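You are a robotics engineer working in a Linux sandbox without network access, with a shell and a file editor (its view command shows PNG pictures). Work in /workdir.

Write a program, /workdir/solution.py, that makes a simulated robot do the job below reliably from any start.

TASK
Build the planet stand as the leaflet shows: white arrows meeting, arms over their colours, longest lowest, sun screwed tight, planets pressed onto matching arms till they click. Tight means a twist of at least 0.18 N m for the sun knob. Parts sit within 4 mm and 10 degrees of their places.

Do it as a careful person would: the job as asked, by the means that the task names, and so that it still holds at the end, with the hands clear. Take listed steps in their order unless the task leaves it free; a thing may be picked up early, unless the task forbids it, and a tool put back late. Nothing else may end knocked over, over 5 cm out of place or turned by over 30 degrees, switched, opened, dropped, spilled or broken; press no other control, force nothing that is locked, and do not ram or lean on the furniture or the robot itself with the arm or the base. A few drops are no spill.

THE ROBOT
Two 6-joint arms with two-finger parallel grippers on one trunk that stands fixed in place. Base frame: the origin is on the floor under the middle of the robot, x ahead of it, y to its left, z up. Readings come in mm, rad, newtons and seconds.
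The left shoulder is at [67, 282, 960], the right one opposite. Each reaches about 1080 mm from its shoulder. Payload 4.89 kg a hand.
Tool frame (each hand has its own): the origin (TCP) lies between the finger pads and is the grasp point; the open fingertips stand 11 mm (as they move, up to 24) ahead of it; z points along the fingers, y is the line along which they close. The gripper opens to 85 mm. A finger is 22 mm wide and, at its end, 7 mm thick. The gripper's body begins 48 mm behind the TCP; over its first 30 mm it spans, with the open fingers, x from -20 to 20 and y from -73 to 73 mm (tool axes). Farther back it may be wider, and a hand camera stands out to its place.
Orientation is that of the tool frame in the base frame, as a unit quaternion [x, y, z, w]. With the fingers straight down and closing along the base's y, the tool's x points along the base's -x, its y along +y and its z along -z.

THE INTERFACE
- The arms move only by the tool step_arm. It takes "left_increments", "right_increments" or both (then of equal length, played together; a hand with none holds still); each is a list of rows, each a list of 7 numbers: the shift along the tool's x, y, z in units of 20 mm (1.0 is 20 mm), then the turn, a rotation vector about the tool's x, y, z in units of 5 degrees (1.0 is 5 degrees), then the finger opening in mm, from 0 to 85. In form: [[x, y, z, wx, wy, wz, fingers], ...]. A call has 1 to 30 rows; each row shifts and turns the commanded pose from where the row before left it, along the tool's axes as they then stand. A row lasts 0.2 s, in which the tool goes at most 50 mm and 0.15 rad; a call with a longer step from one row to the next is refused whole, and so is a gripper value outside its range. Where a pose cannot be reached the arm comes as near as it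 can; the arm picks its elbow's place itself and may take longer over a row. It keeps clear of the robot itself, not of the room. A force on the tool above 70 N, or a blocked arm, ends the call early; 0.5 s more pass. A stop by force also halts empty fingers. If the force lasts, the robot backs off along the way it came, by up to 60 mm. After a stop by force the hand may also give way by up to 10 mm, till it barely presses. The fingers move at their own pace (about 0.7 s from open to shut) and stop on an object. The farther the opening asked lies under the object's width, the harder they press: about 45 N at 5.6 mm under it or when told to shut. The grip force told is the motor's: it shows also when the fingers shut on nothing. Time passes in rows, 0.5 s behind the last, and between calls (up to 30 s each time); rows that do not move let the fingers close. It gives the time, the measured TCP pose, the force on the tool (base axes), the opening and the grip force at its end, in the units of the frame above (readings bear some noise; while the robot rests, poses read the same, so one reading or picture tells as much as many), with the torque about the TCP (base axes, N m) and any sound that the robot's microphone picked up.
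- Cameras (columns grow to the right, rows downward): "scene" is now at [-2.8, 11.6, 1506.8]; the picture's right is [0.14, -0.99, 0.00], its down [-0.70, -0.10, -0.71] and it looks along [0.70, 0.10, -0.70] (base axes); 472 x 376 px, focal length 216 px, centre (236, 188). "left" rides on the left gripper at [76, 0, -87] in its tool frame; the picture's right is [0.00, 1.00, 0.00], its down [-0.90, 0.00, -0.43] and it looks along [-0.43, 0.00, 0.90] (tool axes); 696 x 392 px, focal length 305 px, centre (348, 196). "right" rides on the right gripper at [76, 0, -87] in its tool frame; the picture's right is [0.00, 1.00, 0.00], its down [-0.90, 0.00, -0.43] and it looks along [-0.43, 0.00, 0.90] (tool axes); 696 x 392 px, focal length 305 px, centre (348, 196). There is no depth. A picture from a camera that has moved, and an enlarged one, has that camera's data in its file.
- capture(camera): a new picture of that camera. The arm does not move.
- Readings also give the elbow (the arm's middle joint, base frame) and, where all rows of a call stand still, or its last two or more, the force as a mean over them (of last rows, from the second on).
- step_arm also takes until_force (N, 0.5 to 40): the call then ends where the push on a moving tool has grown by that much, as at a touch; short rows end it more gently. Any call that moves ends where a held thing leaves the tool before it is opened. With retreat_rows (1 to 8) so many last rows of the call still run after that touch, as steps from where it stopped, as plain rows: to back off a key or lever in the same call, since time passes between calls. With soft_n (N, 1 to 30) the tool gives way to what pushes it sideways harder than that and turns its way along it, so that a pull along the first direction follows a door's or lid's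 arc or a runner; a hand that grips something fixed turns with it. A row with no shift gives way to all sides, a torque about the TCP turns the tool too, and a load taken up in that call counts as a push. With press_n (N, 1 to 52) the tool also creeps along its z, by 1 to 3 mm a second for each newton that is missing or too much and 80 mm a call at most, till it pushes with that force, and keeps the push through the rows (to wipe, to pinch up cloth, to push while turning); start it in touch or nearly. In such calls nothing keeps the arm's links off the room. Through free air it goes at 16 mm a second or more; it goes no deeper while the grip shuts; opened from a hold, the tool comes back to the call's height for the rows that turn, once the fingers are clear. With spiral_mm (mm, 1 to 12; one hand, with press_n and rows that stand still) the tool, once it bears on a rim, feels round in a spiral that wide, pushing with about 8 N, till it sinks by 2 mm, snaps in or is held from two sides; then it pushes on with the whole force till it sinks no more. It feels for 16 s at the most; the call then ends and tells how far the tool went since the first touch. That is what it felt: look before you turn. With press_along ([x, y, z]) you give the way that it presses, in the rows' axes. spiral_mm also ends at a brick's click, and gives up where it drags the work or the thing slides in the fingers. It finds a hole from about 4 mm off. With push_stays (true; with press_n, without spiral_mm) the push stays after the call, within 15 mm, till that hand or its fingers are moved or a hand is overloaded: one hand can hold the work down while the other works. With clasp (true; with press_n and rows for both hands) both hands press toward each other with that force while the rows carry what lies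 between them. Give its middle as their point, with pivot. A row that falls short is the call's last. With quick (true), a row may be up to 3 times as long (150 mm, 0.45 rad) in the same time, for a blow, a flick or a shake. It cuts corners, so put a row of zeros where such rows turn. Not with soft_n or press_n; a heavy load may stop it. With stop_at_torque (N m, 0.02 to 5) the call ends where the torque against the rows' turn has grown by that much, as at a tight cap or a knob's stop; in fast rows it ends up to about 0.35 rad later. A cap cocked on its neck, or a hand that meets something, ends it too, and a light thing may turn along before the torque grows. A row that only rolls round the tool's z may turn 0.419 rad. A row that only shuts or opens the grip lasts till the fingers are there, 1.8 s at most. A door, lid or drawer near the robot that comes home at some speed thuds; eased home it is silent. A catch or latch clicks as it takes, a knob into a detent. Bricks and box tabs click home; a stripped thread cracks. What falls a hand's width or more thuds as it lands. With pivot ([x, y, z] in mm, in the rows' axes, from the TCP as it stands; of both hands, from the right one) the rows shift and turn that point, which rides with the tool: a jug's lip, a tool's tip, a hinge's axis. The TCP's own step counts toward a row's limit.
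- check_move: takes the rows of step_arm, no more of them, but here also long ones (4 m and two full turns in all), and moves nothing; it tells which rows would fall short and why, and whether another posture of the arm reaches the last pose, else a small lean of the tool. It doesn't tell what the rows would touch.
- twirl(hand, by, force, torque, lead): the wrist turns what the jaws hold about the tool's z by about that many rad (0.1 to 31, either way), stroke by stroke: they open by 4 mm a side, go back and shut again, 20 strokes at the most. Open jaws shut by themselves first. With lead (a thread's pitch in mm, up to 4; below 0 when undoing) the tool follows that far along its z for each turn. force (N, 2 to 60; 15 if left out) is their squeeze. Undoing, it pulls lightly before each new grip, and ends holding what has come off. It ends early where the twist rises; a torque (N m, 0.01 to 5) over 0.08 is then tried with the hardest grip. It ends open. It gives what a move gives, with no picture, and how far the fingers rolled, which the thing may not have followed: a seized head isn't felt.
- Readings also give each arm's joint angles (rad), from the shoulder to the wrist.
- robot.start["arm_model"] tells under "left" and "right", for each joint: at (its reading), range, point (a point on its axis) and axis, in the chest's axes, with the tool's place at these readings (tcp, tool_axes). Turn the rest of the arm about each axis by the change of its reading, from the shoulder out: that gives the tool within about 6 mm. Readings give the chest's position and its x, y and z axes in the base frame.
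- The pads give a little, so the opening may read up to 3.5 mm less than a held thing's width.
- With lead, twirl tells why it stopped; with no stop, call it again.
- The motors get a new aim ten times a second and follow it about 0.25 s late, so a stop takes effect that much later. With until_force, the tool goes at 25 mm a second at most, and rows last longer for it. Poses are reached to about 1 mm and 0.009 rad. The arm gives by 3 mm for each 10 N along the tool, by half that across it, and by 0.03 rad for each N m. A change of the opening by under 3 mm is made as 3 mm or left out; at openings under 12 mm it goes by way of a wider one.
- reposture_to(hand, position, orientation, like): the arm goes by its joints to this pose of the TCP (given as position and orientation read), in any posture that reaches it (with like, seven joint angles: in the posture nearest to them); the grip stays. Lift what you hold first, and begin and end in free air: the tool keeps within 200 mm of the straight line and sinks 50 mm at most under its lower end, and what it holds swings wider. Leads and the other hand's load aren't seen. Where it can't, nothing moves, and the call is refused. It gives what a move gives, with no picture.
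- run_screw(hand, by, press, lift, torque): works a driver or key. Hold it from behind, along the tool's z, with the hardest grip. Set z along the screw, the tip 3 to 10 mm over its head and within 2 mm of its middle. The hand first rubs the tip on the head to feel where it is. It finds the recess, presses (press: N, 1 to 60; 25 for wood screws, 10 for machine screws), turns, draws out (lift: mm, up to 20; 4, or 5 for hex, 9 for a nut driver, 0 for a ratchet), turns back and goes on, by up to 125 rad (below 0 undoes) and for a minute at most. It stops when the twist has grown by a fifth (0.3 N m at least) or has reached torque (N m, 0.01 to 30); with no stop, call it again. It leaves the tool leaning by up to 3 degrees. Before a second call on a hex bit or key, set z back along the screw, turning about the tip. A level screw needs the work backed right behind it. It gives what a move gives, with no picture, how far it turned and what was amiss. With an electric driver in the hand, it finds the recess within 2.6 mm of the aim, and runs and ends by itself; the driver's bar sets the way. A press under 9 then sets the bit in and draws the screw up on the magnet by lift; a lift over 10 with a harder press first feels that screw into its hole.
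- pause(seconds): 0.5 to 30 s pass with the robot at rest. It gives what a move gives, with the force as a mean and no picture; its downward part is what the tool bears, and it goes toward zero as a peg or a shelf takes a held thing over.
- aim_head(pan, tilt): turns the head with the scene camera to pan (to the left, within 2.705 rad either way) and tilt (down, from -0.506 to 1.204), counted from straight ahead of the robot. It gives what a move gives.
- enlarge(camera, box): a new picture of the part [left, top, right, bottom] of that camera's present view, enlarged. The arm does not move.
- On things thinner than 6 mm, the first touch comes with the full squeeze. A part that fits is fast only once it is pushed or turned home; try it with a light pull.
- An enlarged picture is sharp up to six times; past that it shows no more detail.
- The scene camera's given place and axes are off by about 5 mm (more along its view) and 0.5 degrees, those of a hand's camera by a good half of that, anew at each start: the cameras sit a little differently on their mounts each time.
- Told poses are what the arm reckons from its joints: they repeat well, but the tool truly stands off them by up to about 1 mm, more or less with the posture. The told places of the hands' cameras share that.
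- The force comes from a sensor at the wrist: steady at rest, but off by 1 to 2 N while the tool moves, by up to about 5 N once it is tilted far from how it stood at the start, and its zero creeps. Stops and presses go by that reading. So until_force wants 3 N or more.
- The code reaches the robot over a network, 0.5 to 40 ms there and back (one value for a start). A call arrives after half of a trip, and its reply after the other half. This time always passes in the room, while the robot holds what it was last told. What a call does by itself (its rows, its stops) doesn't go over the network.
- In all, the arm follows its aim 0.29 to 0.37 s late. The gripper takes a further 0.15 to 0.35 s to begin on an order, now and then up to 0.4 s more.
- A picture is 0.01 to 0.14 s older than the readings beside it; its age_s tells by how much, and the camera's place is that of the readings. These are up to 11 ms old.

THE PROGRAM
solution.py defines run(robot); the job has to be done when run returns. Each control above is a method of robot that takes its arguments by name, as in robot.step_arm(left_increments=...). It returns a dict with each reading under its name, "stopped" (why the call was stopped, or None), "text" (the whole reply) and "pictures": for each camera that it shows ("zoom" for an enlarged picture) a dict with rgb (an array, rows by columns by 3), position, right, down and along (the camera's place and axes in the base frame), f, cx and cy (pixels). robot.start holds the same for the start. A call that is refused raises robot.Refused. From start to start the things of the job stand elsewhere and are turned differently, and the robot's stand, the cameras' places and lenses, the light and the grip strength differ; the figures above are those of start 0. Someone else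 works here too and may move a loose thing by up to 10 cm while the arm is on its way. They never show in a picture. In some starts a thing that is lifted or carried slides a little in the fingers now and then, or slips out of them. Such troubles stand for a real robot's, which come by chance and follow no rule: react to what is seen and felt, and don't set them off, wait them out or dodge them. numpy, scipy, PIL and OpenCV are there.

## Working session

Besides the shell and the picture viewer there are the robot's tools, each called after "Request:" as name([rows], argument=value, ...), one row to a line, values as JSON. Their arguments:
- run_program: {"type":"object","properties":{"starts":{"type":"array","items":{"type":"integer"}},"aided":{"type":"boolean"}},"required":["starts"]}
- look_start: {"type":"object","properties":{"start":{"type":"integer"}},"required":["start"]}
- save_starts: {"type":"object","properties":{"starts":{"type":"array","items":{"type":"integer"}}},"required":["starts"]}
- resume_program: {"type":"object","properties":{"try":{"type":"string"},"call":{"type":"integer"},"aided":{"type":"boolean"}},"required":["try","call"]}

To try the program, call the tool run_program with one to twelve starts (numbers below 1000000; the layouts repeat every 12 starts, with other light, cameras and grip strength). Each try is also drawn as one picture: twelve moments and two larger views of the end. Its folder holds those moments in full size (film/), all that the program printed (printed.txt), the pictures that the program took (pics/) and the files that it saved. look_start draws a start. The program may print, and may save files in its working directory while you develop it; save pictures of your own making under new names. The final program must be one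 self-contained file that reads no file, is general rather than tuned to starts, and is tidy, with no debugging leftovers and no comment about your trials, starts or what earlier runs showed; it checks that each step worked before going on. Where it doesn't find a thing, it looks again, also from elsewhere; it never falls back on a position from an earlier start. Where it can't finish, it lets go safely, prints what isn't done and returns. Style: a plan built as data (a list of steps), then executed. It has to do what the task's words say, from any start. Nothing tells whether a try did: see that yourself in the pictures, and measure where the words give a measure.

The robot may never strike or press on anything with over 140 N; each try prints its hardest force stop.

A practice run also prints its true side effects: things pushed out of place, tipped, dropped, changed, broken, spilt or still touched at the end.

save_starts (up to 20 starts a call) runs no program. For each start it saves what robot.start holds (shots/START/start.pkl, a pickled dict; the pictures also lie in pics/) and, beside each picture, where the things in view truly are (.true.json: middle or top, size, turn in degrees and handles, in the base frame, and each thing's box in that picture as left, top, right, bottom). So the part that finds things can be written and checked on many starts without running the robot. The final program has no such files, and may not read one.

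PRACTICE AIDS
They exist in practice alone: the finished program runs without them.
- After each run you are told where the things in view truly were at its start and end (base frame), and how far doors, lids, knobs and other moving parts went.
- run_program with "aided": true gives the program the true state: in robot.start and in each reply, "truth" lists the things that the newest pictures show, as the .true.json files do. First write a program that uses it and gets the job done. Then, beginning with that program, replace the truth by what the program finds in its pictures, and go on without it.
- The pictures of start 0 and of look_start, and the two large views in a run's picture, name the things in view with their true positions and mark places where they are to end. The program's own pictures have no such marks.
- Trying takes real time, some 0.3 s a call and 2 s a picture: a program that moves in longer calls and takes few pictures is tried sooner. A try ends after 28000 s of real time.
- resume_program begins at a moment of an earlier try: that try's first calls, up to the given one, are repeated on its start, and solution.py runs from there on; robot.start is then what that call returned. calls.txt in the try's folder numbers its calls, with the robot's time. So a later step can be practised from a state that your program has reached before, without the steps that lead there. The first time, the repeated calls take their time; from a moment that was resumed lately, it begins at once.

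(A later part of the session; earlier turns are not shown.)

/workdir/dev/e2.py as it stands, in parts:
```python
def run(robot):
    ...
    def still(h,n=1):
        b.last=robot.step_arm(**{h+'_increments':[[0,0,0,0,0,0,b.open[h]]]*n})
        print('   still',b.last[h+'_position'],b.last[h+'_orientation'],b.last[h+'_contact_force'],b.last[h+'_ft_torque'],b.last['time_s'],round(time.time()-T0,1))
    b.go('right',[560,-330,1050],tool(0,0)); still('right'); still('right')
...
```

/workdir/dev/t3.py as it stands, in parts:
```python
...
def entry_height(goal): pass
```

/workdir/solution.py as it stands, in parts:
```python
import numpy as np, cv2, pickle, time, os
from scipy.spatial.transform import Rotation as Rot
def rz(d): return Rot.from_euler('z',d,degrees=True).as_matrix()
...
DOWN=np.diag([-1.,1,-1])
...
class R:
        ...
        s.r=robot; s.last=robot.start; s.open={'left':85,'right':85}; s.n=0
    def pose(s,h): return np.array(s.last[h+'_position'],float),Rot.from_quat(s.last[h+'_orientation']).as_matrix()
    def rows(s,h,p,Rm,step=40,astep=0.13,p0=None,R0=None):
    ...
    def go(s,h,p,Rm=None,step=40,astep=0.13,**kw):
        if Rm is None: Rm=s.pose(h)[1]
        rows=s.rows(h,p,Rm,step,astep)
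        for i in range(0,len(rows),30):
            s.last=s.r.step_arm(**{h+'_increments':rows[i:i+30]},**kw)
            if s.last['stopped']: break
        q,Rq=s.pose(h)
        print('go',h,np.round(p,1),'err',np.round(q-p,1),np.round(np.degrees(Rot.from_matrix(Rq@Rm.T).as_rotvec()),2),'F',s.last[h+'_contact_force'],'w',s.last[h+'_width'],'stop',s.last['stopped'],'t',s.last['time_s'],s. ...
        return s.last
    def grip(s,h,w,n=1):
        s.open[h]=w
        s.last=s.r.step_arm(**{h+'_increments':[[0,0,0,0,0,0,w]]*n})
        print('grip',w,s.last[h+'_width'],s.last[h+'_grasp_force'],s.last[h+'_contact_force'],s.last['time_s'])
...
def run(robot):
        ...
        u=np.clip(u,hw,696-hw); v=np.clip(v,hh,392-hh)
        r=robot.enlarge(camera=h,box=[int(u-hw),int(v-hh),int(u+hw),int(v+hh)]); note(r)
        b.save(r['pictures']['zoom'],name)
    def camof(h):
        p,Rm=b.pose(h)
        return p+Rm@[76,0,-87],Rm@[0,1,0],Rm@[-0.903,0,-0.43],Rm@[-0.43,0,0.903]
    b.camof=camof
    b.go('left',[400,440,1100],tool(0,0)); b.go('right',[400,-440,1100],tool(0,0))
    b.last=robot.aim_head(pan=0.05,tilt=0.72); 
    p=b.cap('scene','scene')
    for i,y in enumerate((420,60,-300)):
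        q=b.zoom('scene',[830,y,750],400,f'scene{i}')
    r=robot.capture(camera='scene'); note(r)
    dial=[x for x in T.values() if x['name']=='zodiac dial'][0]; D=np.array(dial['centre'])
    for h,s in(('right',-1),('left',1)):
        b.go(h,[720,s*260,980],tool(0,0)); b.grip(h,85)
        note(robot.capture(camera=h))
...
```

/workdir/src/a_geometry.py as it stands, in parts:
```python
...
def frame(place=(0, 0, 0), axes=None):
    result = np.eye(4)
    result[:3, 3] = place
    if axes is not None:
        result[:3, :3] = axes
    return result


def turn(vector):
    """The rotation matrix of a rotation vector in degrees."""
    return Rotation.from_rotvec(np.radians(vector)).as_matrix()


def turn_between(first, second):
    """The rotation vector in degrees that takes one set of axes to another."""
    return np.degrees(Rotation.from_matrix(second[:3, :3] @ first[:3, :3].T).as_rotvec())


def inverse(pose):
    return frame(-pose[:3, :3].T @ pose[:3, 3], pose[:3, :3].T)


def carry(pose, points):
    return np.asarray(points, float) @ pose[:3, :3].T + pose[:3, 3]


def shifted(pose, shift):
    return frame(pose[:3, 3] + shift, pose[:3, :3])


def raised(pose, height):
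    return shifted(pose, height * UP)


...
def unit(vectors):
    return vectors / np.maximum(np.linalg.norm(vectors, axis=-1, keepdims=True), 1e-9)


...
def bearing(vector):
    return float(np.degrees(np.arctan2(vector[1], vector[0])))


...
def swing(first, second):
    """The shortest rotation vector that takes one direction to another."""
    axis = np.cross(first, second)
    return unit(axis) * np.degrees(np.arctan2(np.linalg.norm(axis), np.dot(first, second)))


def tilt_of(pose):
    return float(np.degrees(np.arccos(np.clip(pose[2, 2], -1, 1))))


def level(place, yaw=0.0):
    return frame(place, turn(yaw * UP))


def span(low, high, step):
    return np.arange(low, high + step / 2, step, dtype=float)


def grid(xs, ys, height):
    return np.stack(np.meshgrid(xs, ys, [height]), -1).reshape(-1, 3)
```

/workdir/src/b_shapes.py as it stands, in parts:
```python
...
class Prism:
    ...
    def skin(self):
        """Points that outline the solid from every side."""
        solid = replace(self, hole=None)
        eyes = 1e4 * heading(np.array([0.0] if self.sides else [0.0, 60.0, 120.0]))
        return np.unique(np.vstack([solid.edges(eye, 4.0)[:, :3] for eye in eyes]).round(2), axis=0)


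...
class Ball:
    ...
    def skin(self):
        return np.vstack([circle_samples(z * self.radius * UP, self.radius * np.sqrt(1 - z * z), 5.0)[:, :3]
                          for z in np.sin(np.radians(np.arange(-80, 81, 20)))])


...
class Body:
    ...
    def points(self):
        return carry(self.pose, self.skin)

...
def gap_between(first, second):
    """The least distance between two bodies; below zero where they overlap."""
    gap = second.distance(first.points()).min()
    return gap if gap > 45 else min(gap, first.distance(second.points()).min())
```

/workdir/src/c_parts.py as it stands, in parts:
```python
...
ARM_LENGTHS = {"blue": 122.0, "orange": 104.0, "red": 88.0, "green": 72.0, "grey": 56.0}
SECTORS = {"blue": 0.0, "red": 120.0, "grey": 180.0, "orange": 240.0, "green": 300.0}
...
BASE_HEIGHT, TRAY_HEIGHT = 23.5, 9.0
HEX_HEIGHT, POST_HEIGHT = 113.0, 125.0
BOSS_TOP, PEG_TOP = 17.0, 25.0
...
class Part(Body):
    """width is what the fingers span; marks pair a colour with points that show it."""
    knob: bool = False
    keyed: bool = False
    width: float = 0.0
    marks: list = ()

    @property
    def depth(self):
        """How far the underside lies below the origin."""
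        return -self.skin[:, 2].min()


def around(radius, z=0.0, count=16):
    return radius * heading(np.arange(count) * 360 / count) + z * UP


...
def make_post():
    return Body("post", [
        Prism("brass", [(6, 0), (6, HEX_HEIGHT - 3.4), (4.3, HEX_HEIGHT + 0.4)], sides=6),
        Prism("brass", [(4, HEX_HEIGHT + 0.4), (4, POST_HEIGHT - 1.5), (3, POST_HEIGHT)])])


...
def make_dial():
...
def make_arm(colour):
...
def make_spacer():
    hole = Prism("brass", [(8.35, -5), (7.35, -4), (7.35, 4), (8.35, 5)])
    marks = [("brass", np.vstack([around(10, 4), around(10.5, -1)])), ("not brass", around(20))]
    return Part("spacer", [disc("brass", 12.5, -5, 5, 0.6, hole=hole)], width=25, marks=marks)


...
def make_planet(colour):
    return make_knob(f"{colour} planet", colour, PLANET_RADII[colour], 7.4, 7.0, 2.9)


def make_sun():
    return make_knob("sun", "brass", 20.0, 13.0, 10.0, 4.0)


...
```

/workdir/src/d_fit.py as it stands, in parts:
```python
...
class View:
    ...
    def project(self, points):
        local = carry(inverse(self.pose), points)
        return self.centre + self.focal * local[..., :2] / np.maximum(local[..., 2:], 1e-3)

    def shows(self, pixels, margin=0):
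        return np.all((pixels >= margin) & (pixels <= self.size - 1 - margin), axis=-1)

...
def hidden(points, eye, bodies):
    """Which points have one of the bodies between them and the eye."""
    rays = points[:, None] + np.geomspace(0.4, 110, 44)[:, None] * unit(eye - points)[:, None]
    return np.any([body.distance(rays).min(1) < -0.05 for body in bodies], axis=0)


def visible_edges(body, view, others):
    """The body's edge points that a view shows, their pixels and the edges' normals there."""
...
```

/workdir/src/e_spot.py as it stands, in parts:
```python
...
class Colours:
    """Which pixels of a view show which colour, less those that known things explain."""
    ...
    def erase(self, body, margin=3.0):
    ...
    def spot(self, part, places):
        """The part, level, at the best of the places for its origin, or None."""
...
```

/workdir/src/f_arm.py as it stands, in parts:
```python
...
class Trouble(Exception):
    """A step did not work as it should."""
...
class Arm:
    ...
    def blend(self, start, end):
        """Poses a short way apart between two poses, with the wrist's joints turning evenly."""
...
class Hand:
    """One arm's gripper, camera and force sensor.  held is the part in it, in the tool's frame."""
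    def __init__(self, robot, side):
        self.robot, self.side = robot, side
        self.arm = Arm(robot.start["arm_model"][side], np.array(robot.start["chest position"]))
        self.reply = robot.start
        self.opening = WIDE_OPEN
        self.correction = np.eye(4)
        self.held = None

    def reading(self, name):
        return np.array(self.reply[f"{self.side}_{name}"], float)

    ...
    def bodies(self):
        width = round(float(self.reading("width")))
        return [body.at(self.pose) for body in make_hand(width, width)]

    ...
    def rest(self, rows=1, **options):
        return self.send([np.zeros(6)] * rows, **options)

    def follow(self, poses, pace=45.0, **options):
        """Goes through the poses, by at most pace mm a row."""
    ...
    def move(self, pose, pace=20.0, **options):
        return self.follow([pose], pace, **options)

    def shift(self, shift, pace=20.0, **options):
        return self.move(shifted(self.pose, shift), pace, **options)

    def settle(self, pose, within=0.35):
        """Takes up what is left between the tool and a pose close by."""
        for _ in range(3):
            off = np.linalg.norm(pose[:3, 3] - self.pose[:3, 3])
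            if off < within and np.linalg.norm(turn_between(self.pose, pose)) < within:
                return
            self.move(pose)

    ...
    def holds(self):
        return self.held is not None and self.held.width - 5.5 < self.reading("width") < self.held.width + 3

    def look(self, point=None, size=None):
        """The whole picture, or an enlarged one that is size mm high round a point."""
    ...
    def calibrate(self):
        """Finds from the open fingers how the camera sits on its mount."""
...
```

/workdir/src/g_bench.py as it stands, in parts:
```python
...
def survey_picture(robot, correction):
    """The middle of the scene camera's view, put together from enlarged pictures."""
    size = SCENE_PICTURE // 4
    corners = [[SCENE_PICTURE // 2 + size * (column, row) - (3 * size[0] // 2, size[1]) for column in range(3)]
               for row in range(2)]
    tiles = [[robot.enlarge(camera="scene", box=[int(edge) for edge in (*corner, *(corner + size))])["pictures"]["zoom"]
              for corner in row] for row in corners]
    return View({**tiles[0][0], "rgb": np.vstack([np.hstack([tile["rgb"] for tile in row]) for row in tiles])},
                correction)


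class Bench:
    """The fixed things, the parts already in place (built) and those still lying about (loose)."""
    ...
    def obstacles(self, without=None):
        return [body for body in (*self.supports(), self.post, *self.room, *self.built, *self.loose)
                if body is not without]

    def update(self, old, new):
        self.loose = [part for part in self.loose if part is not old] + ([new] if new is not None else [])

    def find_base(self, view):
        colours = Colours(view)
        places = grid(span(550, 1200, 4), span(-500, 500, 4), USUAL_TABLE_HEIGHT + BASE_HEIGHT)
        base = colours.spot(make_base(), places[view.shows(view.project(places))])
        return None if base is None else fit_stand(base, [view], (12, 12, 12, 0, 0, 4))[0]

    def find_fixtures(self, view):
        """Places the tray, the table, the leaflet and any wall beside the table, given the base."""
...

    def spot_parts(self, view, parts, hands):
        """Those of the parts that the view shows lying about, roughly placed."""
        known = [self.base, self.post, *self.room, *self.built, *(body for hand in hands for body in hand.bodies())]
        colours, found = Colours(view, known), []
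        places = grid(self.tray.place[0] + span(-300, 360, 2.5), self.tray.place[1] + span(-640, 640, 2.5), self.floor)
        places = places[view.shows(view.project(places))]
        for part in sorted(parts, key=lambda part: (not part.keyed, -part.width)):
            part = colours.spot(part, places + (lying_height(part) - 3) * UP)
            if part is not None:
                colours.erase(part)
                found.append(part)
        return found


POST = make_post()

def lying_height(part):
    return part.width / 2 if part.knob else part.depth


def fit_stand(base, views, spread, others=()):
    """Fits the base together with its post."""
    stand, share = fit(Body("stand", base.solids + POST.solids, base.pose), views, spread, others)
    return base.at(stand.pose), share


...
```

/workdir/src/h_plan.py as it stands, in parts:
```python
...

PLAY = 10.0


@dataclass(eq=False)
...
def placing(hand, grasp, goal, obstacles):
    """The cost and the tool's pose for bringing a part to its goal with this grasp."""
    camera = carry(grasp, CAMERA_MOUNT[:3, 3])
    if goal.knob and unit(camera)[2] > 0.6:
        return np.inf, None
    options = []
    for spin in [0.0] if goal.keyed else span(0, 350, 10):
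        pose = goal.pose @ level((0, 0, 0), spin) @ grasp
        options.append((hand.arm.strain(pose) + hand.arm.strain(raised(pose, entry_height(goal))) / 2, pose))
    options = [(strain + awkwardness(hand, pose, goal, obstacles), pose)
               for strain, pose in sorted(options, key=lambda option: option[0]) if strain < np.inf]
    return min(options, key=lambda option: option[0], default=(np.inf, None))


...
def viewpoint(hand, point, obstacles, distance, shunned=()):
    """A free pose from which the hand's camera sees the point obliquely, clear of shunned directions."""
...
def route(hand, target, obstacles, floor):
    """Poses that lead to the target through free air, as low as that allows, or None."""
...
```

```bash
cd /workdir && python3 - <<'E'
s=open('src/c_parts.py').read()
s=s.replace('''    """width is what the fingers span; marks pair a colour with points that show it."""
''','''    """width is what the fingers span; marks pair a colour with points that show it;
    way is how far the part goes down its post or peg."""
''').replace("    marks: list = ()\n","    marks: list = ()\n    way: float = 0.0\n")
open('src/c_parts.py','w').write(s)
s=open('src/h_plan.py').read()
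s=s.replace("entry_height(goal)","goal.way + HOVER").replace("PLAY = 10.0\n","PLAY = 10.0\nHOVER = 16.0\n")
open('src/h_plan.py','w').write(s)
s=open('src/g_bench.py').read()
a=s.index("    def spot_parts"); b=s.index("POST = make_post()")
s=s[:a]+'''    def lying_places(self, part, middle, reach):
        """Where the part's origin would be if it lay on the table, the tray or the base round there."""
        places = grid(middle[0] + span(-reach[0], reach[0], 2.5), middle[1] + span(-reach[1], reach[1], 2.5),
                      self.floor - 1)
        on_tray, on_base = self.tray.distance(places) < 0, self.base.distance(places + 12 * UP) < 0
        places[:, 2] += 1 + np.select([on_base, on_tray], [BASE_HEIGHT, 0], -TRAY_HEIGHT) + lying_height(part)
        return places

    def colours(self, view, hands):
        return Colours(view, [self.base, self.post, *self.room, *self.built,
                              *(body for hand in hands for body in hand.bodies())])

    def spot_parts(self, view, parts, hands):
        """Those of the parts that the view shows lying about, roughly placed."""
        colours, found = self.colours(view, hands), []
        for part in largest_first(parts):
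            places = self.lying_places(part, self.tray.place + (30, 0, 0), (330, 640))
            part = colours.spot(part, places[view.shows(view.project(places))])
            if part is not None:
                colours.erase(part)
                found.append(part)
        return found

    def look_round(self, view, part, hand):
        """Corrects the tray and the part's neighbours by a close view; returns the part as spotted, or None."""
        self.tray = fit(self.tray, [view], (2, 2, 0, 0, 0, 0.3), [self.base, *hand.bodies()])[0]
        colours, result = self.colours(view, [hand]), None
        for other in largest_first(self.loose):
            distance = other.distance(part.place[None])[0]
            seen = colours.spot(other, self.lying_places(other, other.place, (20, 20))) if distance < 130 else None
            if other is part:
                result = seen
            elif seen is not None:
                self.update(other, fit_lying(seen, [view], hand.bodies())[0] if distance < 60 else seen)
            colours.erase(seen or other)
        return result


'''+s[b:]
s=s.replace("def fit_stand(",'''def largest_first(parts):
    return sorted(parts, key=lambda part: (not part.keyed, -part.width))


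def fit_stand(''')
open('src/g_bench.py','w').write(s)
E
cat > src/i_work.py <<'E'
# --------------------------------------------------------------------------
# Finding, fetching and setting down
# --------------------------------------------------------------------------

GOOD_FIT = 0.45


def extent(part):
    return np.ptp(part.skin, axis=0).max()


def middle_of(part):
    return carry(part.pose, (part.skin.min(0) + part.skin.max(0)) / 2)


class Worker:
    def __init__(self, robot, parts):
        self.robot = robot
        self.hands = [Hand(robot, side) for side in ("left", "right")]
        self.bench = Bench()
        self.wanted = list(parts)
        self.scene_correction = np.eye(4)
        self.busy = None

    # Moving

    def parking(self, hand):
        return frame((400, np.sign(hand.arm.shoulder[1]) * 410, self.bench.floor + 340 if self.bench.tray else 1090),
                     DOWN)

    def travel(self, hand, target, without=None):
        if self.busy not in (None, hand):
            self.park()
        self.busy = hand
        poses = route(hand, target, self.bench.obstacles(without), self.bench.floor)
        if poses is None:
            raise Trouble("no free way for the arm")
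        if hand.follow(poses) or np.linalg.norm(hand.pose[:3, 3] - target[:3, 3]) > 20:
            raise Trouble("the arm did not get there")
        hand.settle(target, 1.5)

    def park(self):
        if self.busy is not None:
            self.travel(self.busy, self.parking(self.busy))
            self.busy = None

    def hands_near(self, point):
        return sorted(self.hands, key=lambda hand: np.linalg.norm(point - hand.arm.shoulder))

    def go_and_look(self, point, distance, without=None, shunned=(), hands=None):
        """Takes a hand to where it sees the point; returns that hand."""
        for hand in hands or self.hands_near(point):
            pose = viewpoint(hand, point, self.bench.obstacles(without), distance, shunned)
            if pose is not None:
                self.travel(hand, pose)
                hand.grip(WIDE_OPEN)
                return hand
        raise Trouble("no place to look from")

    # Finding

    def get_ready(self):
        """Parks the hands, checks their cameras and finds the base."""
        for hand in self.hands:
            hand.follow(hand.arm.blend(hand.pose, self.parking(hand)))
            hand.rest()
            hand.calibrate()
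        for pan, tilt in ((0.05, 0.74), (0.35, 0.74), (-0.25, 0.74), (0.05, 0.9), (0.05, 0.6)):
            self.robot.aim_head(pan=pan, tilt=tilt)
            view = survey_picture(self.robot, np.eye(4))
            seen = self.bench.base = self.bench.find_base(view)
            if seen is not None:
                break
        else:
            raise Trouble("the base is not to be seen")
        self.bench.find_fixtures(view)
        self.measure_base()
        view.pose = shifted(view.told, self.bench.base.place - seen.place)
        self.scene_correction = inverse(view.told) @ view.pose
        self.bench.find_fixtures(view)
        self.bench.loose = self.bench.spot_parts(view, self.wanted, self.hands)

    def measure_base(self):
        bench, shunned = self.bench, []
        for _ in range(3):
            hand = self.go_and_look(bench.base.place + 60 * UP, 260, bench.post, shunned)
            wide = hand.look()
            base = fit_stand(bench.base, [wide], (9, 9, 9, 0, 0, 2), hand.bodies())[0]
            views = [wide, hand.look(carry(base.pose, (0, 0, HEX_HEIGHT)), 50), hand.look(carry(base.pose, (0, 80, 0)), 70)]
            base, share = fit_stand(base, views, (1.5, 1.5, 1.5, 0, 0, 0.7), hand.bodies())
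            if share > GOOD_FIT:
                bench.base = base
                return
            shunned.append(wide.pose[:3, 2])
        raise Trouble("the base cannot be made out")

    def survey(self):
        self.park()
        view = survey_picture(self.robot, self.scene_correction)
        self.bench.loose = self.bench.spot_parts(view, self.wanted, self.hands)

    def nearest(self, name):
        """The loose part of this name that has most room round it, or None."""
        def room(part):
            return min(body.distance(part.place[None])[0] for body in (self.bench.base, *self.bench.loose)
                       if body is not part)
        return max((part for part in self.bench.loose if part.name == name), key=room, default=None)

    def locate(self, part):
        """Measures a loose part from close by."""
        shunned = []
        for _ in range(3):
            hand = self.go_and_look(middle_of(part) if part.keyed else part.place, 200, part, shunned)
            wide = hand.look()
            seen = self.bench.look_round(wide, part, hand)
            if seen is None:
                break
            close = hand.look(middle_of(seen) if seen.keyed else seen.place, extent(seen) + 30)
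            others = [other for other in self.bench.loose
                      if other is not part and other.distance(seen.place[None])[0] < 60]
            seen, share = fit_lying(seen, [close], others + hand.bodies())
            if share > GOOD_FIT:
                self.bench.update(part, seen)
                return seen
            shunned.append(wide.pose[:3, 2])
        self.bench.update(part, None)
        raise Trouble(f"the {part.name} is not where it was seen")

    def find(self, name):
        if self.nearest(name) is None:
            self.survey()
        if self.nearest(name) is None:
            raise Trouble(f"the {name} is not to be found")
        return self.locate(self.nearest(name))

    def surroundings(self, part):
        """All but the part, with what it lies on lowered till it just bears it."""
        supports = self.bench.supports()
        sunk = np.clip(min(gap_between(part, support) for support in supports), -5, 0)
        return [body.at(raised(body.pose, sunk)) if body in supports else body for body in self.bench.obstacles(part)]

    # Holding

    def pick_up(self, hand, part, grasp):
        hand.opening = part.width + PLAY
        self.travel(hand, raised(part.pose @ grasp.pose, 40))
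        view = hand.look(part.place, part.width + 25)
        views = [view, hand.look()] if part.keyed else [view]
        seen, share = fit(part, views, (1.5, 1.5, 1.5, 2, 2, part.keyed), hand.bodies())
        if share < GOOD_FIT or np.linalg.norm(seen.place - part.place) > 6:
            raise Trouble(f"the {part.name} has moved")
        target = shifted(part.pose @ grasp.pose, seen.place - part.place)
        hand.settle(raised(target, 14), 0.6)
        if hand.move(target, 4, until_force=5):
            if hand.pose[2, 3] > target[2, 3] + 2.5:
                hand.shift(40 * UP)
                raise Trouble(f"the fingers met something at the {part.name}")
            hand.shift(0.8 * UP)
        hand.grip(part.width - 8)
        hand.held = seen.at(inverse(hand.pose) @ seen.pose)
        hand.held.pose[1, 3] = 0
        self.bench.update(part, None)
        hand.shift(40 * UP, 10)
        self.check_hold(hand)

    def check_hold(self, hand):
        """Measures how the part sits in the fingers."""
        for spread in (1, 3):
            if not hand.holds():
                break
            load = hand.load
            views = [hand.look(load.place, load.width + 22)] + ([hand.look()] if load.keyed else [])
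            seen, share = fit(load, views, spread * np.array([1.2, 1.2, 1.2, 4, 4, 3 * load.keyed]), hand.bodies())
            if share > GOOD_FIT:
                hand.held = seen.at(CAMERA_MOUNT @ inverse(views[0].told) @ seen.pose)
                return
        raise Trouble(f"the {hand.held.name} is not properly in the hand")

    def let_go(self, hand, rise=40):
        part = hand.load
        hand.held = None
        hand.grip(part.width + PLAY)
        hand.shift(rise * UP)
        return part

    def set_down_places(self, hand, part, grasp, goal):
        """Poses on clear parts of the tray for the part, best first, from which it can go on to its goal."""
        bench = self.bench
        others = [body for body in bench.obstacles(part) if body not in (bench.table, bench.tray)]
        lying = turn([0, lying_tilt(part), 0]) if part.knob else np.eye(3)
        places = carry(bench.tray.pose, grid(span(-300, 300, 30), span(-120, 130, 30), lying_height(part) + 0.3))
        room = np.min([body.distance(places) for body in others], axis=0) - part.width / 2
        liking = np.minimum(room, 70) * 4 - (places[:, 0] + 0.6 * abs(places[:, 1]))
        for index in [index for index in np.argsort(-liking) if room[index] > 30][:12]:
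            options = []
            for yaw in span(0, 340, 20):
                axes = turn(yaw * UP) @ turn(swing(part.pose[:3, 2], lying_axis(part))) @ part.pose[:3, :3]
                laid = part.at(frame(places[index], axes))
                if min(gap_between(laid, body) for body in others) > 15 and \
                        bench.tray.distance(laid.points() * (1, 1, 0) + (bench.floor - 4) * UP).max() < 0:
                    options.append((hand.arm.strain(laid.pose @ grasp), laid))
            for strain, laid in sorted(options, key=lambda option: option[0]):
                if strain < np.inf:
                    yield laid

    def fetch(self, goal):
        """Takes the part in a grasp that will do for its goal, setting it down on the way if need be."""
        part = self.find(goal.name)
        cost, hand, grasp = choose_grasp(self.hands, part, goal, self.surroundings(part))
        if hand is None:
            raise Trouble(f"no grasp for the {part.name}")
        self.pick_up(hand, part, grasp)
        return hand


E
cat > src/j_steps.py <<'E'
# --------------------------------------------------------------------------
# Putting parts in place
# --------------------------------------------------------------------------

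GIVE = 0.15


def tool_for(hand, goal):
    """The tool's pose with which the held part would be at its goal."""
    load = hand.load
    axes = goal.pose[:3, :3] if goal.keyed else turn(swing(load.pose[:3, 2], goal.pose[:3, 2])) @ load.pose[:3, :3]
    return frame(goal.place, axes) @ inverse(hand.held.pose)


def line_up(worker, hand, goal, holder, tip):
    """Brings the held part over the tip of the post or peg that is to take it, measuring both from there."""
    bench = worker.bench
    cost, pose = placing(hand, inverse(hand.held.pose), goal, bench.obstacles())
    if cost == np.inf:
        raise Trouble(f"the {goal.name} cannot be put in place as it is held")
    above, sideways = raised(pose, goal.way + HOVER), unit(pose[:3, 2] * (1, 1, 0))
    for aside in (0, -22, 22, -105):
        trial = shifted(above, aside * sideways)
        blocking = [hand.held.at(trial @ hand.held.pose), *bench.built]
        if hand.arm.strain(trial) < np.inf and \
                not hidden(tip + around(4, 0.5), carry(trial, CAMERA_MOUNT[:3, 3]), blocking).any():
            worker.travel(hand, trial)
            others = [hand.load, *hand.bodies(), *(part for part in bench.built if part.name != holder.name)]
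            seen, share = fit(holder, [hand.look(tip, 36)], (1.2, 1.2, 0, 0, 0, 0), others)
            if share > GOOD_FIT:
                goal = goal.at(shifted(goal.pose, seen.place - holder.place))
            break
    worker.travel(hand, above)
    worker.check_hold(hand)
    seat = tool_for(hand, goal)
    hand.settle(raised(seat, goal.way + 4), 0.3)
    return goal, seat


def feel(hand):
    hand.rest(3)
    return hand.reading("contact_force")


def slide_on(worker, hand, goal):
    """Takes a ring down the post, yielding to it sideways, till it bears on what is below."""
    bench = worker.bench
    goal, seat = line_up(worker, hand, goal, bench.post, carry(bench.base.pose, POST_HEIGHT * UP))
    zero = feel(hand)
    for _ in range(30):
        left = hand.pose[2, 3] - seat[2, 3]
        stopped = hand.shift(-min(left + 3, 14 if left > goal.way - 24 else 35) * UP, 4, until_force=4)
        force = feel(hand) - zero
        if not hand.holds():
            raise Trouble(f"the {goal.name} has slipped")
        if force[2] > 2 and hand.pose[2, 3] < seat[2, 3] + 3:
            break
        if stopped or np.linalg.norm(force[:2]) > 1.5:
            hand.shift(GIVE * force * (1, 1, 2))
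    else:
        raise Trouble(f"the {goal.name} does not go down the post")
    hand.shift(0.2 * force[2] * UP)
    print("seated off by", hand.load.place - goal.place)
    worker.let_go(hand, goal.way + 25)


def press_on(worker, hand, goal):
    bench = worker.bench
    arm = next(part for part in bench.built if part.name == goal.name.replace("planet", "arm"))
    tip = goal.place + (goal.way - goal.depth) * UP
    goal, seat = line_up(worker, hand, goal, arm, tip)
    zero = feel(hand)
    for force in (4, 4, 5, 5, 5, 5, 5):
        hand.shift(-14 * UP, 2, until_force=force)
        print("press", feel(hand) - zero, hand.load.place - goal.place)
        hand.look(tip, 50)
    hand.shift(9 * UP)
    worker.let_go(hand, 40)
    hand.look(tip, 60)


def screw_on(worker, hand, goal):
    bench = worker.bench
    tip = carry(bench.base.pose, POST_HEIGHT * UP)
    goal, seat = line_up(worker, hand, goal, bench.post, tip)
    zero = feel(hand)
    for force in (4, 4):
        hand.shift(-10 * UP, 2, until_force=force)
        print("press", feel(hand) - zero, hand.load.place - goal.place)
        hand.look(tip, 50)
    raise SystemExit


@dataclass
class Step:
    """A part, posed in the base's frame, and how it is put there."""
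    part: Part
    put: callable


def make_plan():
    def placed(part, place, way, yaw=0.0):
        return replace(part, pose=level(place, yaw), way=way)

    def ring(part, underside, yaw=0.0):
        return Step(placed(part, (underside + part.depth) * UP, POST_HEIGHT - underside, yaw), slide_on)

    plan, planets = [ring(make_dial(), 0)], []
    for index, colour in enumerate(sorted(ARM_LENGTHS, key=ARM_LENGTHS.get, reverse=True)):
        arm = ring(make_arm(colour), 13 + 20 * index, SECTORS[colour])
        plan += [arm, ring(make_spacer(), 23 + 20 * index)]
        planet = make_planet(colour)
        place = carry(arm.part.pose, (ARM_LENGTHS[colour], 0, BOSS_TOP + planet.depth))
        planets.insert(0, Step(placed(planet, place, PEG_TOP - BOSS_TOP), press_on))
    sun = make_sun()
    plan.append(Step(placed(sun, (HEX_HEIGHT + sun.depth) * UP, POST_HEIGHT - HEX_HEIGHT), screw_on))
    return plan + planets


def carry_out(worker, step):
    goal = step.part.at(worker.bench.base.pose @ step.part.pose)
    for _ in range(3):
        try:
            step.put(worker, worker.fetch(goal), goal)
            worker.bench.built.append(goal)
            worker.wanted.remove(step.part)
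            return True
        except Trouble as trouble:
            print(f"{step.part.name}: {trouble}")
            if any(hand.held for hand in worker.hands):
                return False
    return False


def run(robot):
    plan = make_plan()
    worker = Worker(robot, [step.part for step in plan])
    worker.get_ready()
    for step in plan:
        if not carry_out(worker, step):
            break
    worker.park()
E
cat > dev/hooks.py <<'E'


# ===== development hooks =====
import pickle, io, base64, time as _time, traceback, builtins, os, sys
np.set_printoptions(precision=2, suppress=True, linewidth=200)
_LOG = open("log.txt", "w") if not globals().get("OFFLINE") else sys.stdout
_S = {"n": 0, "fit": 0, "t": 0}
def log(*a):
    _LOG.write(" ".join(map(str, a)) + "\n"); _LOG.flush()
def print(*a):
    log(f"## [{_S['n']}]", *a); builtins.print(f"[{_S['n']} {_S['t']:.0f}s]", *a)
class _Robot:
    def __init__(s, r): s._r = r; s.start = r.start; s.Refused = r.Refused
    def __getattr__(s, name):
        f = getattr(s._r, name)
        def call(**k):
            r = f(**k); _S["n"] += 1; _S["t"] = r.get("time_s", _S["t"])
            if name in ("capture", "enlarge", "aim_head"): return r
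            h = k.get("hand") or ("left" if "left_increments" in k else "right")
            rows = k.get(h + "_increments", [])
            known = ("stopped", "text", "time_s", "pictures", "truth", "chest position", "chest axes", "head pan, tilt")
            extra = {a: b for a, b in r.items() if a not in known and not a.startswith(("left_", "right_"))}
            who = "<".join(fr.name for fr in traceback.extract_stack()[-2:-7:-1] if fr.name not in ("send", "follow", "move", "carry_out", "run", "<module>", "wrapped_"))
            log(f"{_S['n']} {r['time_s']:.0f}s {h[0]} {who} n={len(rows)}", {a: b for a, b in k.items() if "increments" not in a} or "", "p", r[h + "_position"], "F", r[h + "_contact_force"], "T", r[h + "_ft_torque"], "w", r[h + "_width"], r["stopped"] or "", extra or "")
            return r
        return call
def _over(view, bodies, others=()):
    im = np.ascontiguousarray(view.rgb[:, :, ::-1].astype(np.uint8))
    for b in bodies:
        for q in visible_edges(b, view, others)[1]: cv2.circle(im, tuple(np.round(q * 16).astype(int)), 8, (0, 255, 0), -1, cv2.LINE_AA, 4)
    return im
class _P(pickle.Pickler):
    def persistent_id(s, o):
        if isinstance(o, _Robot): return "ROBOT"
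        if isinstance(o, type) and globals().get(o.__name__) is o and o.__name__ not in ("Rotation",): return o.__name__
    def reducer_override(s, o):
        if isinstance(o, View): return _view, ({k: (v.astype(np.uint8) if k == "rgb" else v) for k, v in vars(o).items() if k != "tones"},)
        return NotImplemented
_view = dict
def _dump(o, f):
    with open(f, "wb") as g: _P(g).dump(o)
def _load(data, robot=None):
    u = pickle.Unpickler(io.BytesIO(data)); u.persistent_load = lambda n: robot if n == "ROBOT" else globals()[n]
    return u.load()
def _shown(fn):
    def wrapped_(body, views, *a, **k):
        depth = _S.get("depth", 0); _S["depth"] = depth + 1
        try: res = fn(body, views, *a, **k)
        finally: _S["depth"] = depth
        if depth == 0 and not globals().get("OFFLINE"):
            b, q = res; _S["fit"] += 1; who = traceback.extract_stack()[-2].name
            log(f"   fit{_S['fit']} {who} {b.name} q={q:.2f} at", b.place, "d", b.place - body.place, "rot", turn_between(body.pose, b.pose), f"tilt {tilt_of(b.pose):.1f} yaw {bearing(b.pose[:3, 0]):.1f}")
            os.makedirs("fits", exist_ok=True); others = a[-1] if a and isinstance(a[-1], list) else ()
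            cv2.imwrite(f"fits/{_S['fit']:03d}_{who}_{b.name.replace(' ', '_')}.jpg", _over(views[0], [b], others))
            if b.name != "tray": _dump((fn.__name__, body, views, a, res), f"fits/{_S['fit']:03d}.pkl")
        return res
    return wrapped_
fit, fit_lying, fit_stand = _shown(fit), _shown(fit_lying), _shown(fit_stand)
_choose = choose_grasp
def choose_grasp(hands, part, goal, obstacles, *a, **k):
    t = _time.process_time(); r = _choose(hands, part, goal, obstacles, *a, **k)
    log("   grasp", part.name, "goal" if goal else "free", round(r[0], 2), r[1] and r[1].side, r[2] and r[2].style, f"{_time.process_time() - t:.1f}s"); return r
_spot = Bench.spot_parts
def _spot_parts(s, view, parts, hands):
    r = _spot(s, view, parts, hands); log("   spotted", [(p.name, p.place.round().astype(int).tolist()) for p in r], "of", len(parts))
    if not globals().get("OFFLINE"):
        cv2.imwrite(f"survey{_S['n']}.jpg", _over(view, [*r, s.base, s.tray, *[b for b in s.room if b.name != 'wall']])); _dump((s, view, parts, hands), f"survey{_S['n']}.pkl")
    return r
Bench.spot_parts = _spot_parts
_carry_out, _run, _plan = carry_out, run, make_plan
def carry_out(worker, step):
    k = [i for i, s in enumerate(_S["plan"]) if s is step][0]
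    log(f"==== step {k} {step.part.name} call {_S['n']} time {_S['t']}"); _dump((worker, _S["n"], [s.part for s in _S["plan"]]), f"state{k}.pkl")
    if CONFIG.get("steps") is not None and k not in CONFIG["steps"]: return True
    return _carry_out(worker, step)
def make_plan():
    _S["plan"] = _plan(); return _S["plan"]
def run(robot):
    robot = _Robot(robot)
    try:
        if "state" in CONFIG:
            worker, _S["n"], parts = _load(base64.b64decode(CONFIG["state"]), robot); plan = make_plan()
            worker.wanted = [s.part for s, p in zip(plan, parts) if p in worker.wanted]
            if "script" in CONFIG: exec(CONFIG["script"], globals(), dict(worker=worker, plan=plan, robot=robot)); return
            for step in plan[CONFIG["from"]:]:
                if not carry_out(worker, step): break
            worker.park()
        else: _run(robot)
    except SystemExit: pass
    except Exception: print(traceback.format_exc()[-1500:])
    log("==== end", _S["n"], _S["t"])
E
cat > dev/build.py <<'E'
import sys,glob,base64,argparse,pickle,io,re
p=argparse.ArgumentParser(); p.add_argument('--final',action='store_true'); p.add_argument('--steps'); p.add_argument('--resume',nargs=2); p.add_argument('--script'); a=p.parse_args()
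src=''.join(open(f).read() for f in sorted(glob.glob('/workdir/src/*.py')))
if not a.final:
    C={}
    if a.steps: C['steps']=eval('['+a.steps+']')
    if a.resume:
        run,k=a.resume; C['state']=base64.b64encode(open(f'/workdir/runs/{run}/state{k}.pkl','rb').read()).decode(); C['from']=int(k) if k.isdigit() else 0
        print([l for l in open(f'/workdir/runs/{run}/log.txt') if l.startswith(f'==== step {k} ')])
    if a.script: C['script']=open(a.script).read()
    src+=f'\n\nCONFIG={C!r}\n'+open('/workdir/dev/hooks.py').read()
compile(src,'solution.py','exec'); open('/workdir/solution.py','w').write(src); print(len(src.splitlines()),'lines')
E
python3 dev/build.py --steps 0,1,2,16 && python3 -m pyflakes solution.py 2>&1 | head
```

```text
1515 lines
python3.13: No module named pyflakes
```

Request:
run_program(starts=[0,1,3,8])

```text
start 0: the program ran to its end; ended at 8 s after 15 calls; force stops 0; side effects: none; picture: runs/010_start0/film.png
truly, at the start (base frame, mm): zodiac dial middle [861.0, 295.0, 755.0], turned -8.0 degrees; blue planet arm middle [768.0, -117.0, 764.0], turned 91.0 degrees; brass spacer middle [699.0, -225.0, 754.0], turned 130.0 degrees; orange planet arm middle [882.0, -161.0, 764.0], turned -94.0 degrees; brass spacer middle [993.0, -338.0, 745.0], turned 138.0 degrees; red planet arm middle [661.0, 45.0, 764.0], turned 169.0 degrees; brass spacer middle [926.0, -294.0, 754.0], turned 18.0 degrees; green planet arm middle [690.0, 205.0, 764.0], turned 96.0 degrees; brass spacer middle [698.0, -90.0, 754.0], turned 161.0 degrees; grey planet arm middle [938.0, -114.0, 764.0], turned -75.0 degrees; brass spacer middle [773.0, -249.0, 754.0], turned 114.0 degrees; blue planet middle [681.0, 424.0, 765.0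], turned -90.0 degrees; orange planet middle [893.0, 531.0, 757.0], turned 67.0 degrees; green planet middle [862.0, 493.0, 762.0], turned 3.0 degrees; grey planet middle [893.0, 423.0, 760.0], turned -149.0 degrees; sun knob middle [686.0, 335.0, 768.0], turned 95.0 degrees
truly, at the end (base frame, mm): zodiac dial middle [861.0, 295.0, 755.0], turned -8.0 degrees; blue planet arm middle [768.0, -117.0, 764.0], turned 91.0 degrees; brass spacer middle [699.0, -225.0, 754.0], turned 130.0 degrees; orange planet arm middle [882.0, -161.0, 764.0], turned -94.0 degrees; brass spacer middle [993.0, -338.0, 745.0], turned 138.0 degrees; red planet arm middle [661.0, 45.0, 764.0], turned 169.0 degrees; brass spacer middle [926.0, -294.0, 754.0], turned 18.0 degrees; green planet arm middle [690.0, 205.0, 764.0], turned 96.0 degrees; brass spacer middle [698.0, -90.0, 754.0], turned 161.0 degrees; grey planet arm middle [938.0, -114.0, 764.0], turned -75.0 degrees; brass spacer middle [773.0, -249.0, 754.0], turned 114.0 degrees; blue planet middle [681.0, 424.0, 765.0], turned -90.0 degrees; orange planet middle [893.0, 531.0, 757.0], turned 67.0 degrees; green planet middle [862.0, 493.0, 762.0], turned 3.0 degrees; grey planet middle [893.0, 423.0, 760.0], turned -149.0 degrees; sun knob middle [686.0, 335.0, 768.0], turned 95.0 degrees
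[15 8s] Traceback (most recent call last):
  File "solution.py", line 1512, in run
    else: _run(robot)
          ~~~~^^^^^^^
  File "solution.py", line 1417, in run
    worker.get_ready()
    ~~~~~~~~~~~~~~~~^^
  File "solution.py", line 1141, in get_ready
    self.measure_base()
    ~~~~~~~~~~~~~~~~~^^
  File "solution.py", line 1150, in measure_base
    hand = self.go_and_look(bench.base.place + 60 * UP, 260, bench.post, shunned)
  File "solution.py", line 1119, in go_and_look
    self.travel(hand, pose)
    ~~~~~~~~~~~^^^^^^^^^^^^
  File "solution.py", line 1099, in travel
    poses = route(hand, target, self.bench.obstacles(without), self.bench.floor)
  File "solution.py", line 1045, in route
    end_gaps = [clearance(hand, pose, obstacles, opening) for pose in ends]
                ~~~~~~~~~^^^^^^^^^^^^^^^^^^^^^^^^^^^^^^^^
  File "solution.py", line 965, in clearance
    least = gaps(hand, pose, obstacles, opening, opening).min()
            ~~~~^^^^^^^^^^^^^^^^^^^^^^^^^^^^^^^^^^^^^^^^^
  File "solution.py", line 952, in gaps
    fingers, palm = (body.at(pose) for body in make_hand(round(shut), round(opened)))
                                                         ~~~~~^^^^^^
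TypeError: type numpy.ndarray doesn't define __round__ method

start 1: the program ran to its end; ended at 9 s after 15 calls; force stops 0; side effects: none; picture: runs/010_start1/film.png
truly, at the start (base frame, mm): zodiac dial middle [890.0, 280.0, 755.0], turned -65.0 degrees; blue planet arm middle [887.0, -384.0, 764.0], turned -86.0 degrees; brass spacer middle [676.0, -380.0, 754.0], turned -108.0 degrees; orange planet arm middle [792.0, -367.0, 764.0], turned -52.0 degrees; brass spacer middle [880.0, -224.0, 754.0], turned -90.0 degrees; red planet arm middle [825.0, -196.0, 764.0], turned -90.0 degrees; brass spacer middle [729.0, -254.0, 754.0], turned -7.0 degrees; green planet arm middle [685.0, -143.0, 764.0], turned -142.0 degrees; brass spacer middle [935.0, -275.0, 754.0], turned 170.0 degrees; grey planet arm middle [917.0, -112.0, 764.0], turned 18.0 degrees; brass spacer middle [656.0, -266.0, 752.0], turned 69.0 degrees; blue planet middle [712.0, 176.0, 765.0], turned -17.0 degrees; orange planet middle [707.0, 314.0, 765.0], turned -170.0 degrees; red planet middle [683.0, 486.0, 752.0], turned 45.0 degrees; green planet middle [750.0, 490.0, 752.0], turned 91.0 degrees; grey planet middle [838.0, 417.0, 760.0], turned -76.0 degrees
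truly, at the end (base frame, mm): zodiac dial middle [890.0, 280.0, 755.0], turned -65.0 degrees; blue planet arm middle [887.0, -384.0, 764.0], turned -86.0 degrees; brass spacer middle [676.0, -380.0, 754.0], turned -108.0 degrees; orange planet arm middle [792.0, -367.0, 764.0], turned -52.0 degrees; brass spacer middle [880.0, -224.0, 754.0], turned -90.0 degrees; red planet arm middle [825.0, -196.0, 764.0], turned -90.0 degrees; brass spacer middle [729.0, -254.0, 754.0], turned -7.0 degrees; green planet arm middle [685.0, -143.0, 764.0], turned -142.0 degrees; brass spacer middle [935.0, -275.0, 754.0], turned 170.0 degrees; grey planet arm middle [917.0, -112.0, 764.0], turned 18.0 degrees; brass spacer middle [656.0, -266.0, 752.0], turned 69.0 degrees; blue planet middle [712.0, 176.0, 765.0], turned -17.0 degrees; orange planet middle [707.0, 314.0, 765.0], turned -170.0 degrees; red planet middle [683.0, 486.0, 752.0], turned 45.0 degrees; green planet middle [750.0, 490.0, 752.0], turned 91.0 degrees; grey planet middle [838.0, 417.0, 760.0], turned -76.0 degrees
[15 8s] Traceback (most recent call last):
  File "solution.py", line 1512, in run
    else: _run(robot)
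          ~~~~^^^^^^^
  File "solution.py", line 1417, in run
    worker.get_ready()
    ~~~~~~~~~~~~~~~~^^
  File "solution.py", line 1141, in get_ready
    self.measure_base()
    ~~~~~~~~~~~~~~~~~^^
  File "solution.py", line 1150, in measure_base
    hand = self.go_and_look(bench.base.place + 60 * UP, 260, bench.post, shunned)
  File "solution.py", line 1119, in go_and_look
    self.travel(hand, pose)
    ~~~~~~~~~~~^^^^^^^^^^^^
  File "solution.py", line 1099, in travel
    poses = route(hand, target, self.bench.obstacles(without), self.bench.floor)
  File "solution.py", line 1045, in route
    end_gaps = [clearance(hand, pose, obstacles, opening) for pose in ends]
                ~~~~~~~~~^^^^^^^^^^^^^^^^^^^^^^^^^^^^^^^^
  File "solution.py", line 965, in clearance
    least = gaps(hand, pose, obstacles, opening, opening).min()
            ~~~~^^^^^^^^^^^^^^^^^^^^^^^^^^^^^^^^^^^^^^^^^
  File "solution.py", line 952, in gaps
    fingers, palm = (body.at(pose) for body in make_hand(round(shut), round(opened)))
                                                         ~~~~~^^^^^^
TypeError: type numpy.ndarray doesn't define __round__ method

start 3: the program ran to its end; ended at 9 s after 15 calls; force stops 0; side effects: none; picture: runs/010_start3/film.png
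truly, at the start (base frame, mm): zodiac dial middle [911.0, 283.0, 755.0], turned 81.0 degrees; blue planet arm middle [693.0, -126.0, 764.0], turned -163.0 degrees; orange planet arm middle [882.0, -212.0, 764.0], turned -94.0 degrees; brass spacer middle [801.0, -93.0, 754.0], turned -17.0 degrees; red planet arm middle [809.0, -242.0, 764.0], turned 89.0 degrees; brass spacer middle [718.0, -261.0, 754.0], turned -30.0 degrees; green planet arm middle [685.0, 78.0, 764.0], turned 128.0 degrees; brass spacer middle [673.0, -234.0, 754.0], turned 69.0 degrees; grey planet arm middle [932.0, -151.0, 764.0], turned -96.0 degrees; brass spacer middle [654.0, -37.0, 751.0], turned 27.0 degrees; blue planet middle [691.0, 437.0, 765.0], turned 36.0 degrees; orange planet middle [962.0, 441.0, 765.0], turned 25.0 degrees; red planet middle [775.0, 529.0, 752.0], turned -108.0 degrees; green planet middle [600.0, 408.0, 752.0], turned -21.0 degrees; grey planet middle [862.0, 426.0, 760.0], turned 77.0 degrees; sun knob middle [756.0, 318.0, 768.0], turned -146.0 degrees
truly, at the end (base frame, mm): zodiac dial middle [911.0, 283.0, 755.0], turned 81.0 degrees; blue planet arm middle [693.0, -126.0, 764.0], turned -163.0 degrees; brass spacer middle [888.0, -357.0, 754.0], turned -113.0 degrees; orange planet arm middle [882.0, -212.0, 764.0], turned -94.0 degrees; brass spacer middle [801.0, -93.0, 754.0], turned -17.0 degrees; red planet arm middle [809.0, -242.0, 764.0], turned 89.0 degrees; brass spacer middle [718.0, -261.0, 754.0], turned -30.0 degrees; green planet arm middle [685.0, 78.0, 764.0], turned 128.0 degrees; brass spacer middle [673.0, -234.0, 754.0], turned 69.0 degrees; grey planet arm middle [932.0, -151.0, 764.0], turned -96.0 degrees; brass spacer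 middle [654.0, -37.0, 751.0], turned 27.0 degrees; blue planet middle [691.0, 437.0, 765.0], turned 36.0 degrees; orange planet middle [962.0, 441.0, 765.0], turned 25.0 degrees; red planet middle [775.0, 529.0, 752.0], turned -108.0 degrees; green planet middle [600.0, 408.0, 752.0], turned -21.0 degrees; grey planet middle [862.0, 426.0, 760.0], turned 77.0 degrees
[15 8s] Traceback (most recent call last):
  File "solution.py", line 1512, in run
    else: _run(robot)
          ~~~~^^^^^^^
  File "solution.py", line 1417, in run
    worker.get_ready()
    ~~~~~~~~~~~~~~~~^^
  File "solution.py", line 1141, in get_ready
    self.measure_base()
    ~~~~~~~~~~~~~~~~~^^
  File "solution.py", line 1150, in measure_base
    hand = self.go_and_look(bench.base.place + 60 * UP, 260, bench.post, shunned)
  File "solution.py", line 1119, in go_and_look
    self.travel(hand, pose)
    ~~~~~~~~~~~^^^^^^^^^^^^
  File "solution.py", line 1099, in travel
    poses = route(hand, target, self.bench.obstacles(without), self.bench.floor)
  File "solution.py", line 1045, in route
    end_gaps = [clearance(hand, pose, obstacles, opening) for pose in ends]
                ~~~~~~~~~^^^^^^^^^^^^^^^^^^^^^^^^^^^^^^^^
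  File "solution.py", line 965, in clearance
    least = gaps(hand, pose, obstacles, opening, opening).min()
            ~~~~^^^^^^^^^^^^^^^^^^^^^^^^^^^^^^^^^^^^^^^^^
  File "solution.py", line 952, in gaps
    fingers, palm = (body.at(pose) for body in make_hand(round(shut), round(opened)))
                                                         ~~~~~^^^^^^
TypeError: type numpy.ndarray doesn't define __round__ method

start 8: the program ran to its end; ended at 8 s after 15 calls; force stops 0; side effects: none; picture: runs/010_start8/film.png
truly, at the start (base frame, mm): zodiac dial middle [959.0, 362.0, 755.0], turned 81.0 degrees; blue planet arm middle [944.0, -315.0, 761.0], turned -113.0 degrees; brass spacer middle [988.0, -99.0, 754.0], turned 169.0 degrees; orange planet arm middle [932.0, -112.0, 764.0], turned -94.0 degrees; brass spacer middle [910.0, -203.0, 754.0], turned -115.0 degrees; red planet arm middle [806.0, -161.0, 764.0], turned -99.0 degrees; brass spacer middle [744.0, -199.0, 754.0], turned -106.0 degrees; green planet arm middle [727.0, -41.0, 764.0], turned -153.0 degrees; brass spacer middle [699.0, -207.0, 750.0], turned 163.0 degrees; grey planet arm middle [705.0, 133.0, 764.0], turned 156.0 degrees; brass spacer middle [801.0, -299.0, 745.0], turned -75.0 degrees; blue planet middle [842.0, 575.0, 754.0], turned 107.0 degrees; orange planet middle [827.0, 450.0, 766.0], turned 125.0 degrees; red planet middle [663.0, 332.0, 752.0], turned -20.0 degrees; green planet middle [752.0, 328.0, 763.0], turned -103.0 degrees; grey planet middle [955.0, 525.0, 760.0], turned 35.0 degrees
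truly, at the end (base frame, mm): zodiac dial middle [959.0, 362.0, 755.0], turned 81.0 degrees; blue planet arm middle [944.0, -315.0, 761.0], turned -113.0 degrees; brass spacer middle [988.0, -99.0, 754.0], turned 169.0 degrees; orange planet arm middle [932.0, -112.0, 764.0], turned -94.0 degrees; brass spacer middle [910.0, -203.0, 754.0], turned -115.0 degrees; red planet arm middle [806.0, -161.0, 764.0], turned -99.0 degrees; brass spacer middle [744.0, -199.0, 754.0], turned -106.0 degrees; green planet arm middle [727.0, -41.0, 764.0], turned -153.0 degrees; brass spacer middle [699.0, -207.0, 750.0], turned 163.0 degrees; grey planet arm middle [705.0, 133.0, 764.0], turned 156.0 degrees; brass spacer middle [801.0, -299.0, 745.0], turned -75.0 degrees; blue planet middle [842.0, 575.0, 754.0], turned 107.0 degrees; orange planet middle [827.0, 450.0, 766.0], turned 125.0 degrees; red planet middle [663.0, 332.0, 752.0], turned -20.0 degrees; green planet middle [752.0, 328.0, 763.0], turned -103.0 degrees; grey planet middle [955.0, 525.0, 760.0], turned 35.0 degrees
[15 8s] Traceback (most recent call last):
  File "solution.py", line 1512, in run
    else: _run(robot)
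          ~~~~^^^^^^^
  File "solution.py", line 1417, in run
    worker.get_ready()
    ~~~~~~~~~~~~~~~~^^
  File "solution.py", line 1141, in get_ready
    self.measure_base()
    ~~~~~~~~~~~~~~~~~^^
  File "solution.py", line 1150, in measure_base
    hand = self.go_and_look(bench.base.place + 60 * UP, 260, bench.post, shunned)
  File "solution.py", line 1119, in go_and_look
    self.travel(hand, pose)
    ~~~~~~~~~~~^^^^^^^^^^^^
  File "solution.py", line 1099, in travel
    poses = route(hand, target, self.bench.obstacles(without), self.bench.floor)
  File "solution.py", line 1045, in route
    end_gaps = [clearance(hand, pose, obstacles, opening) for pose in ends]
                ~~~~~~~~~^^^^^^^^^^^^^^^^^^^^^^^^^^^^^^^^
  File "solution.py", line 965, in clearance
    least = gaps(hand, pose, obstacles, opening, opening).min()
            ~~~~^^^^^^^^^^^^^^^^^^^^^^^^^^^^^^^^^^^^^^^^^
  File "solution.py", line 952, in gaps
    fingers, palm = (body.at(pose) for body in make_hand(round(shut), round(opened)))
                                                         ~~~~~^^^^^^
TypeError: type numpy.ndarray doesn't define __round__ method
```

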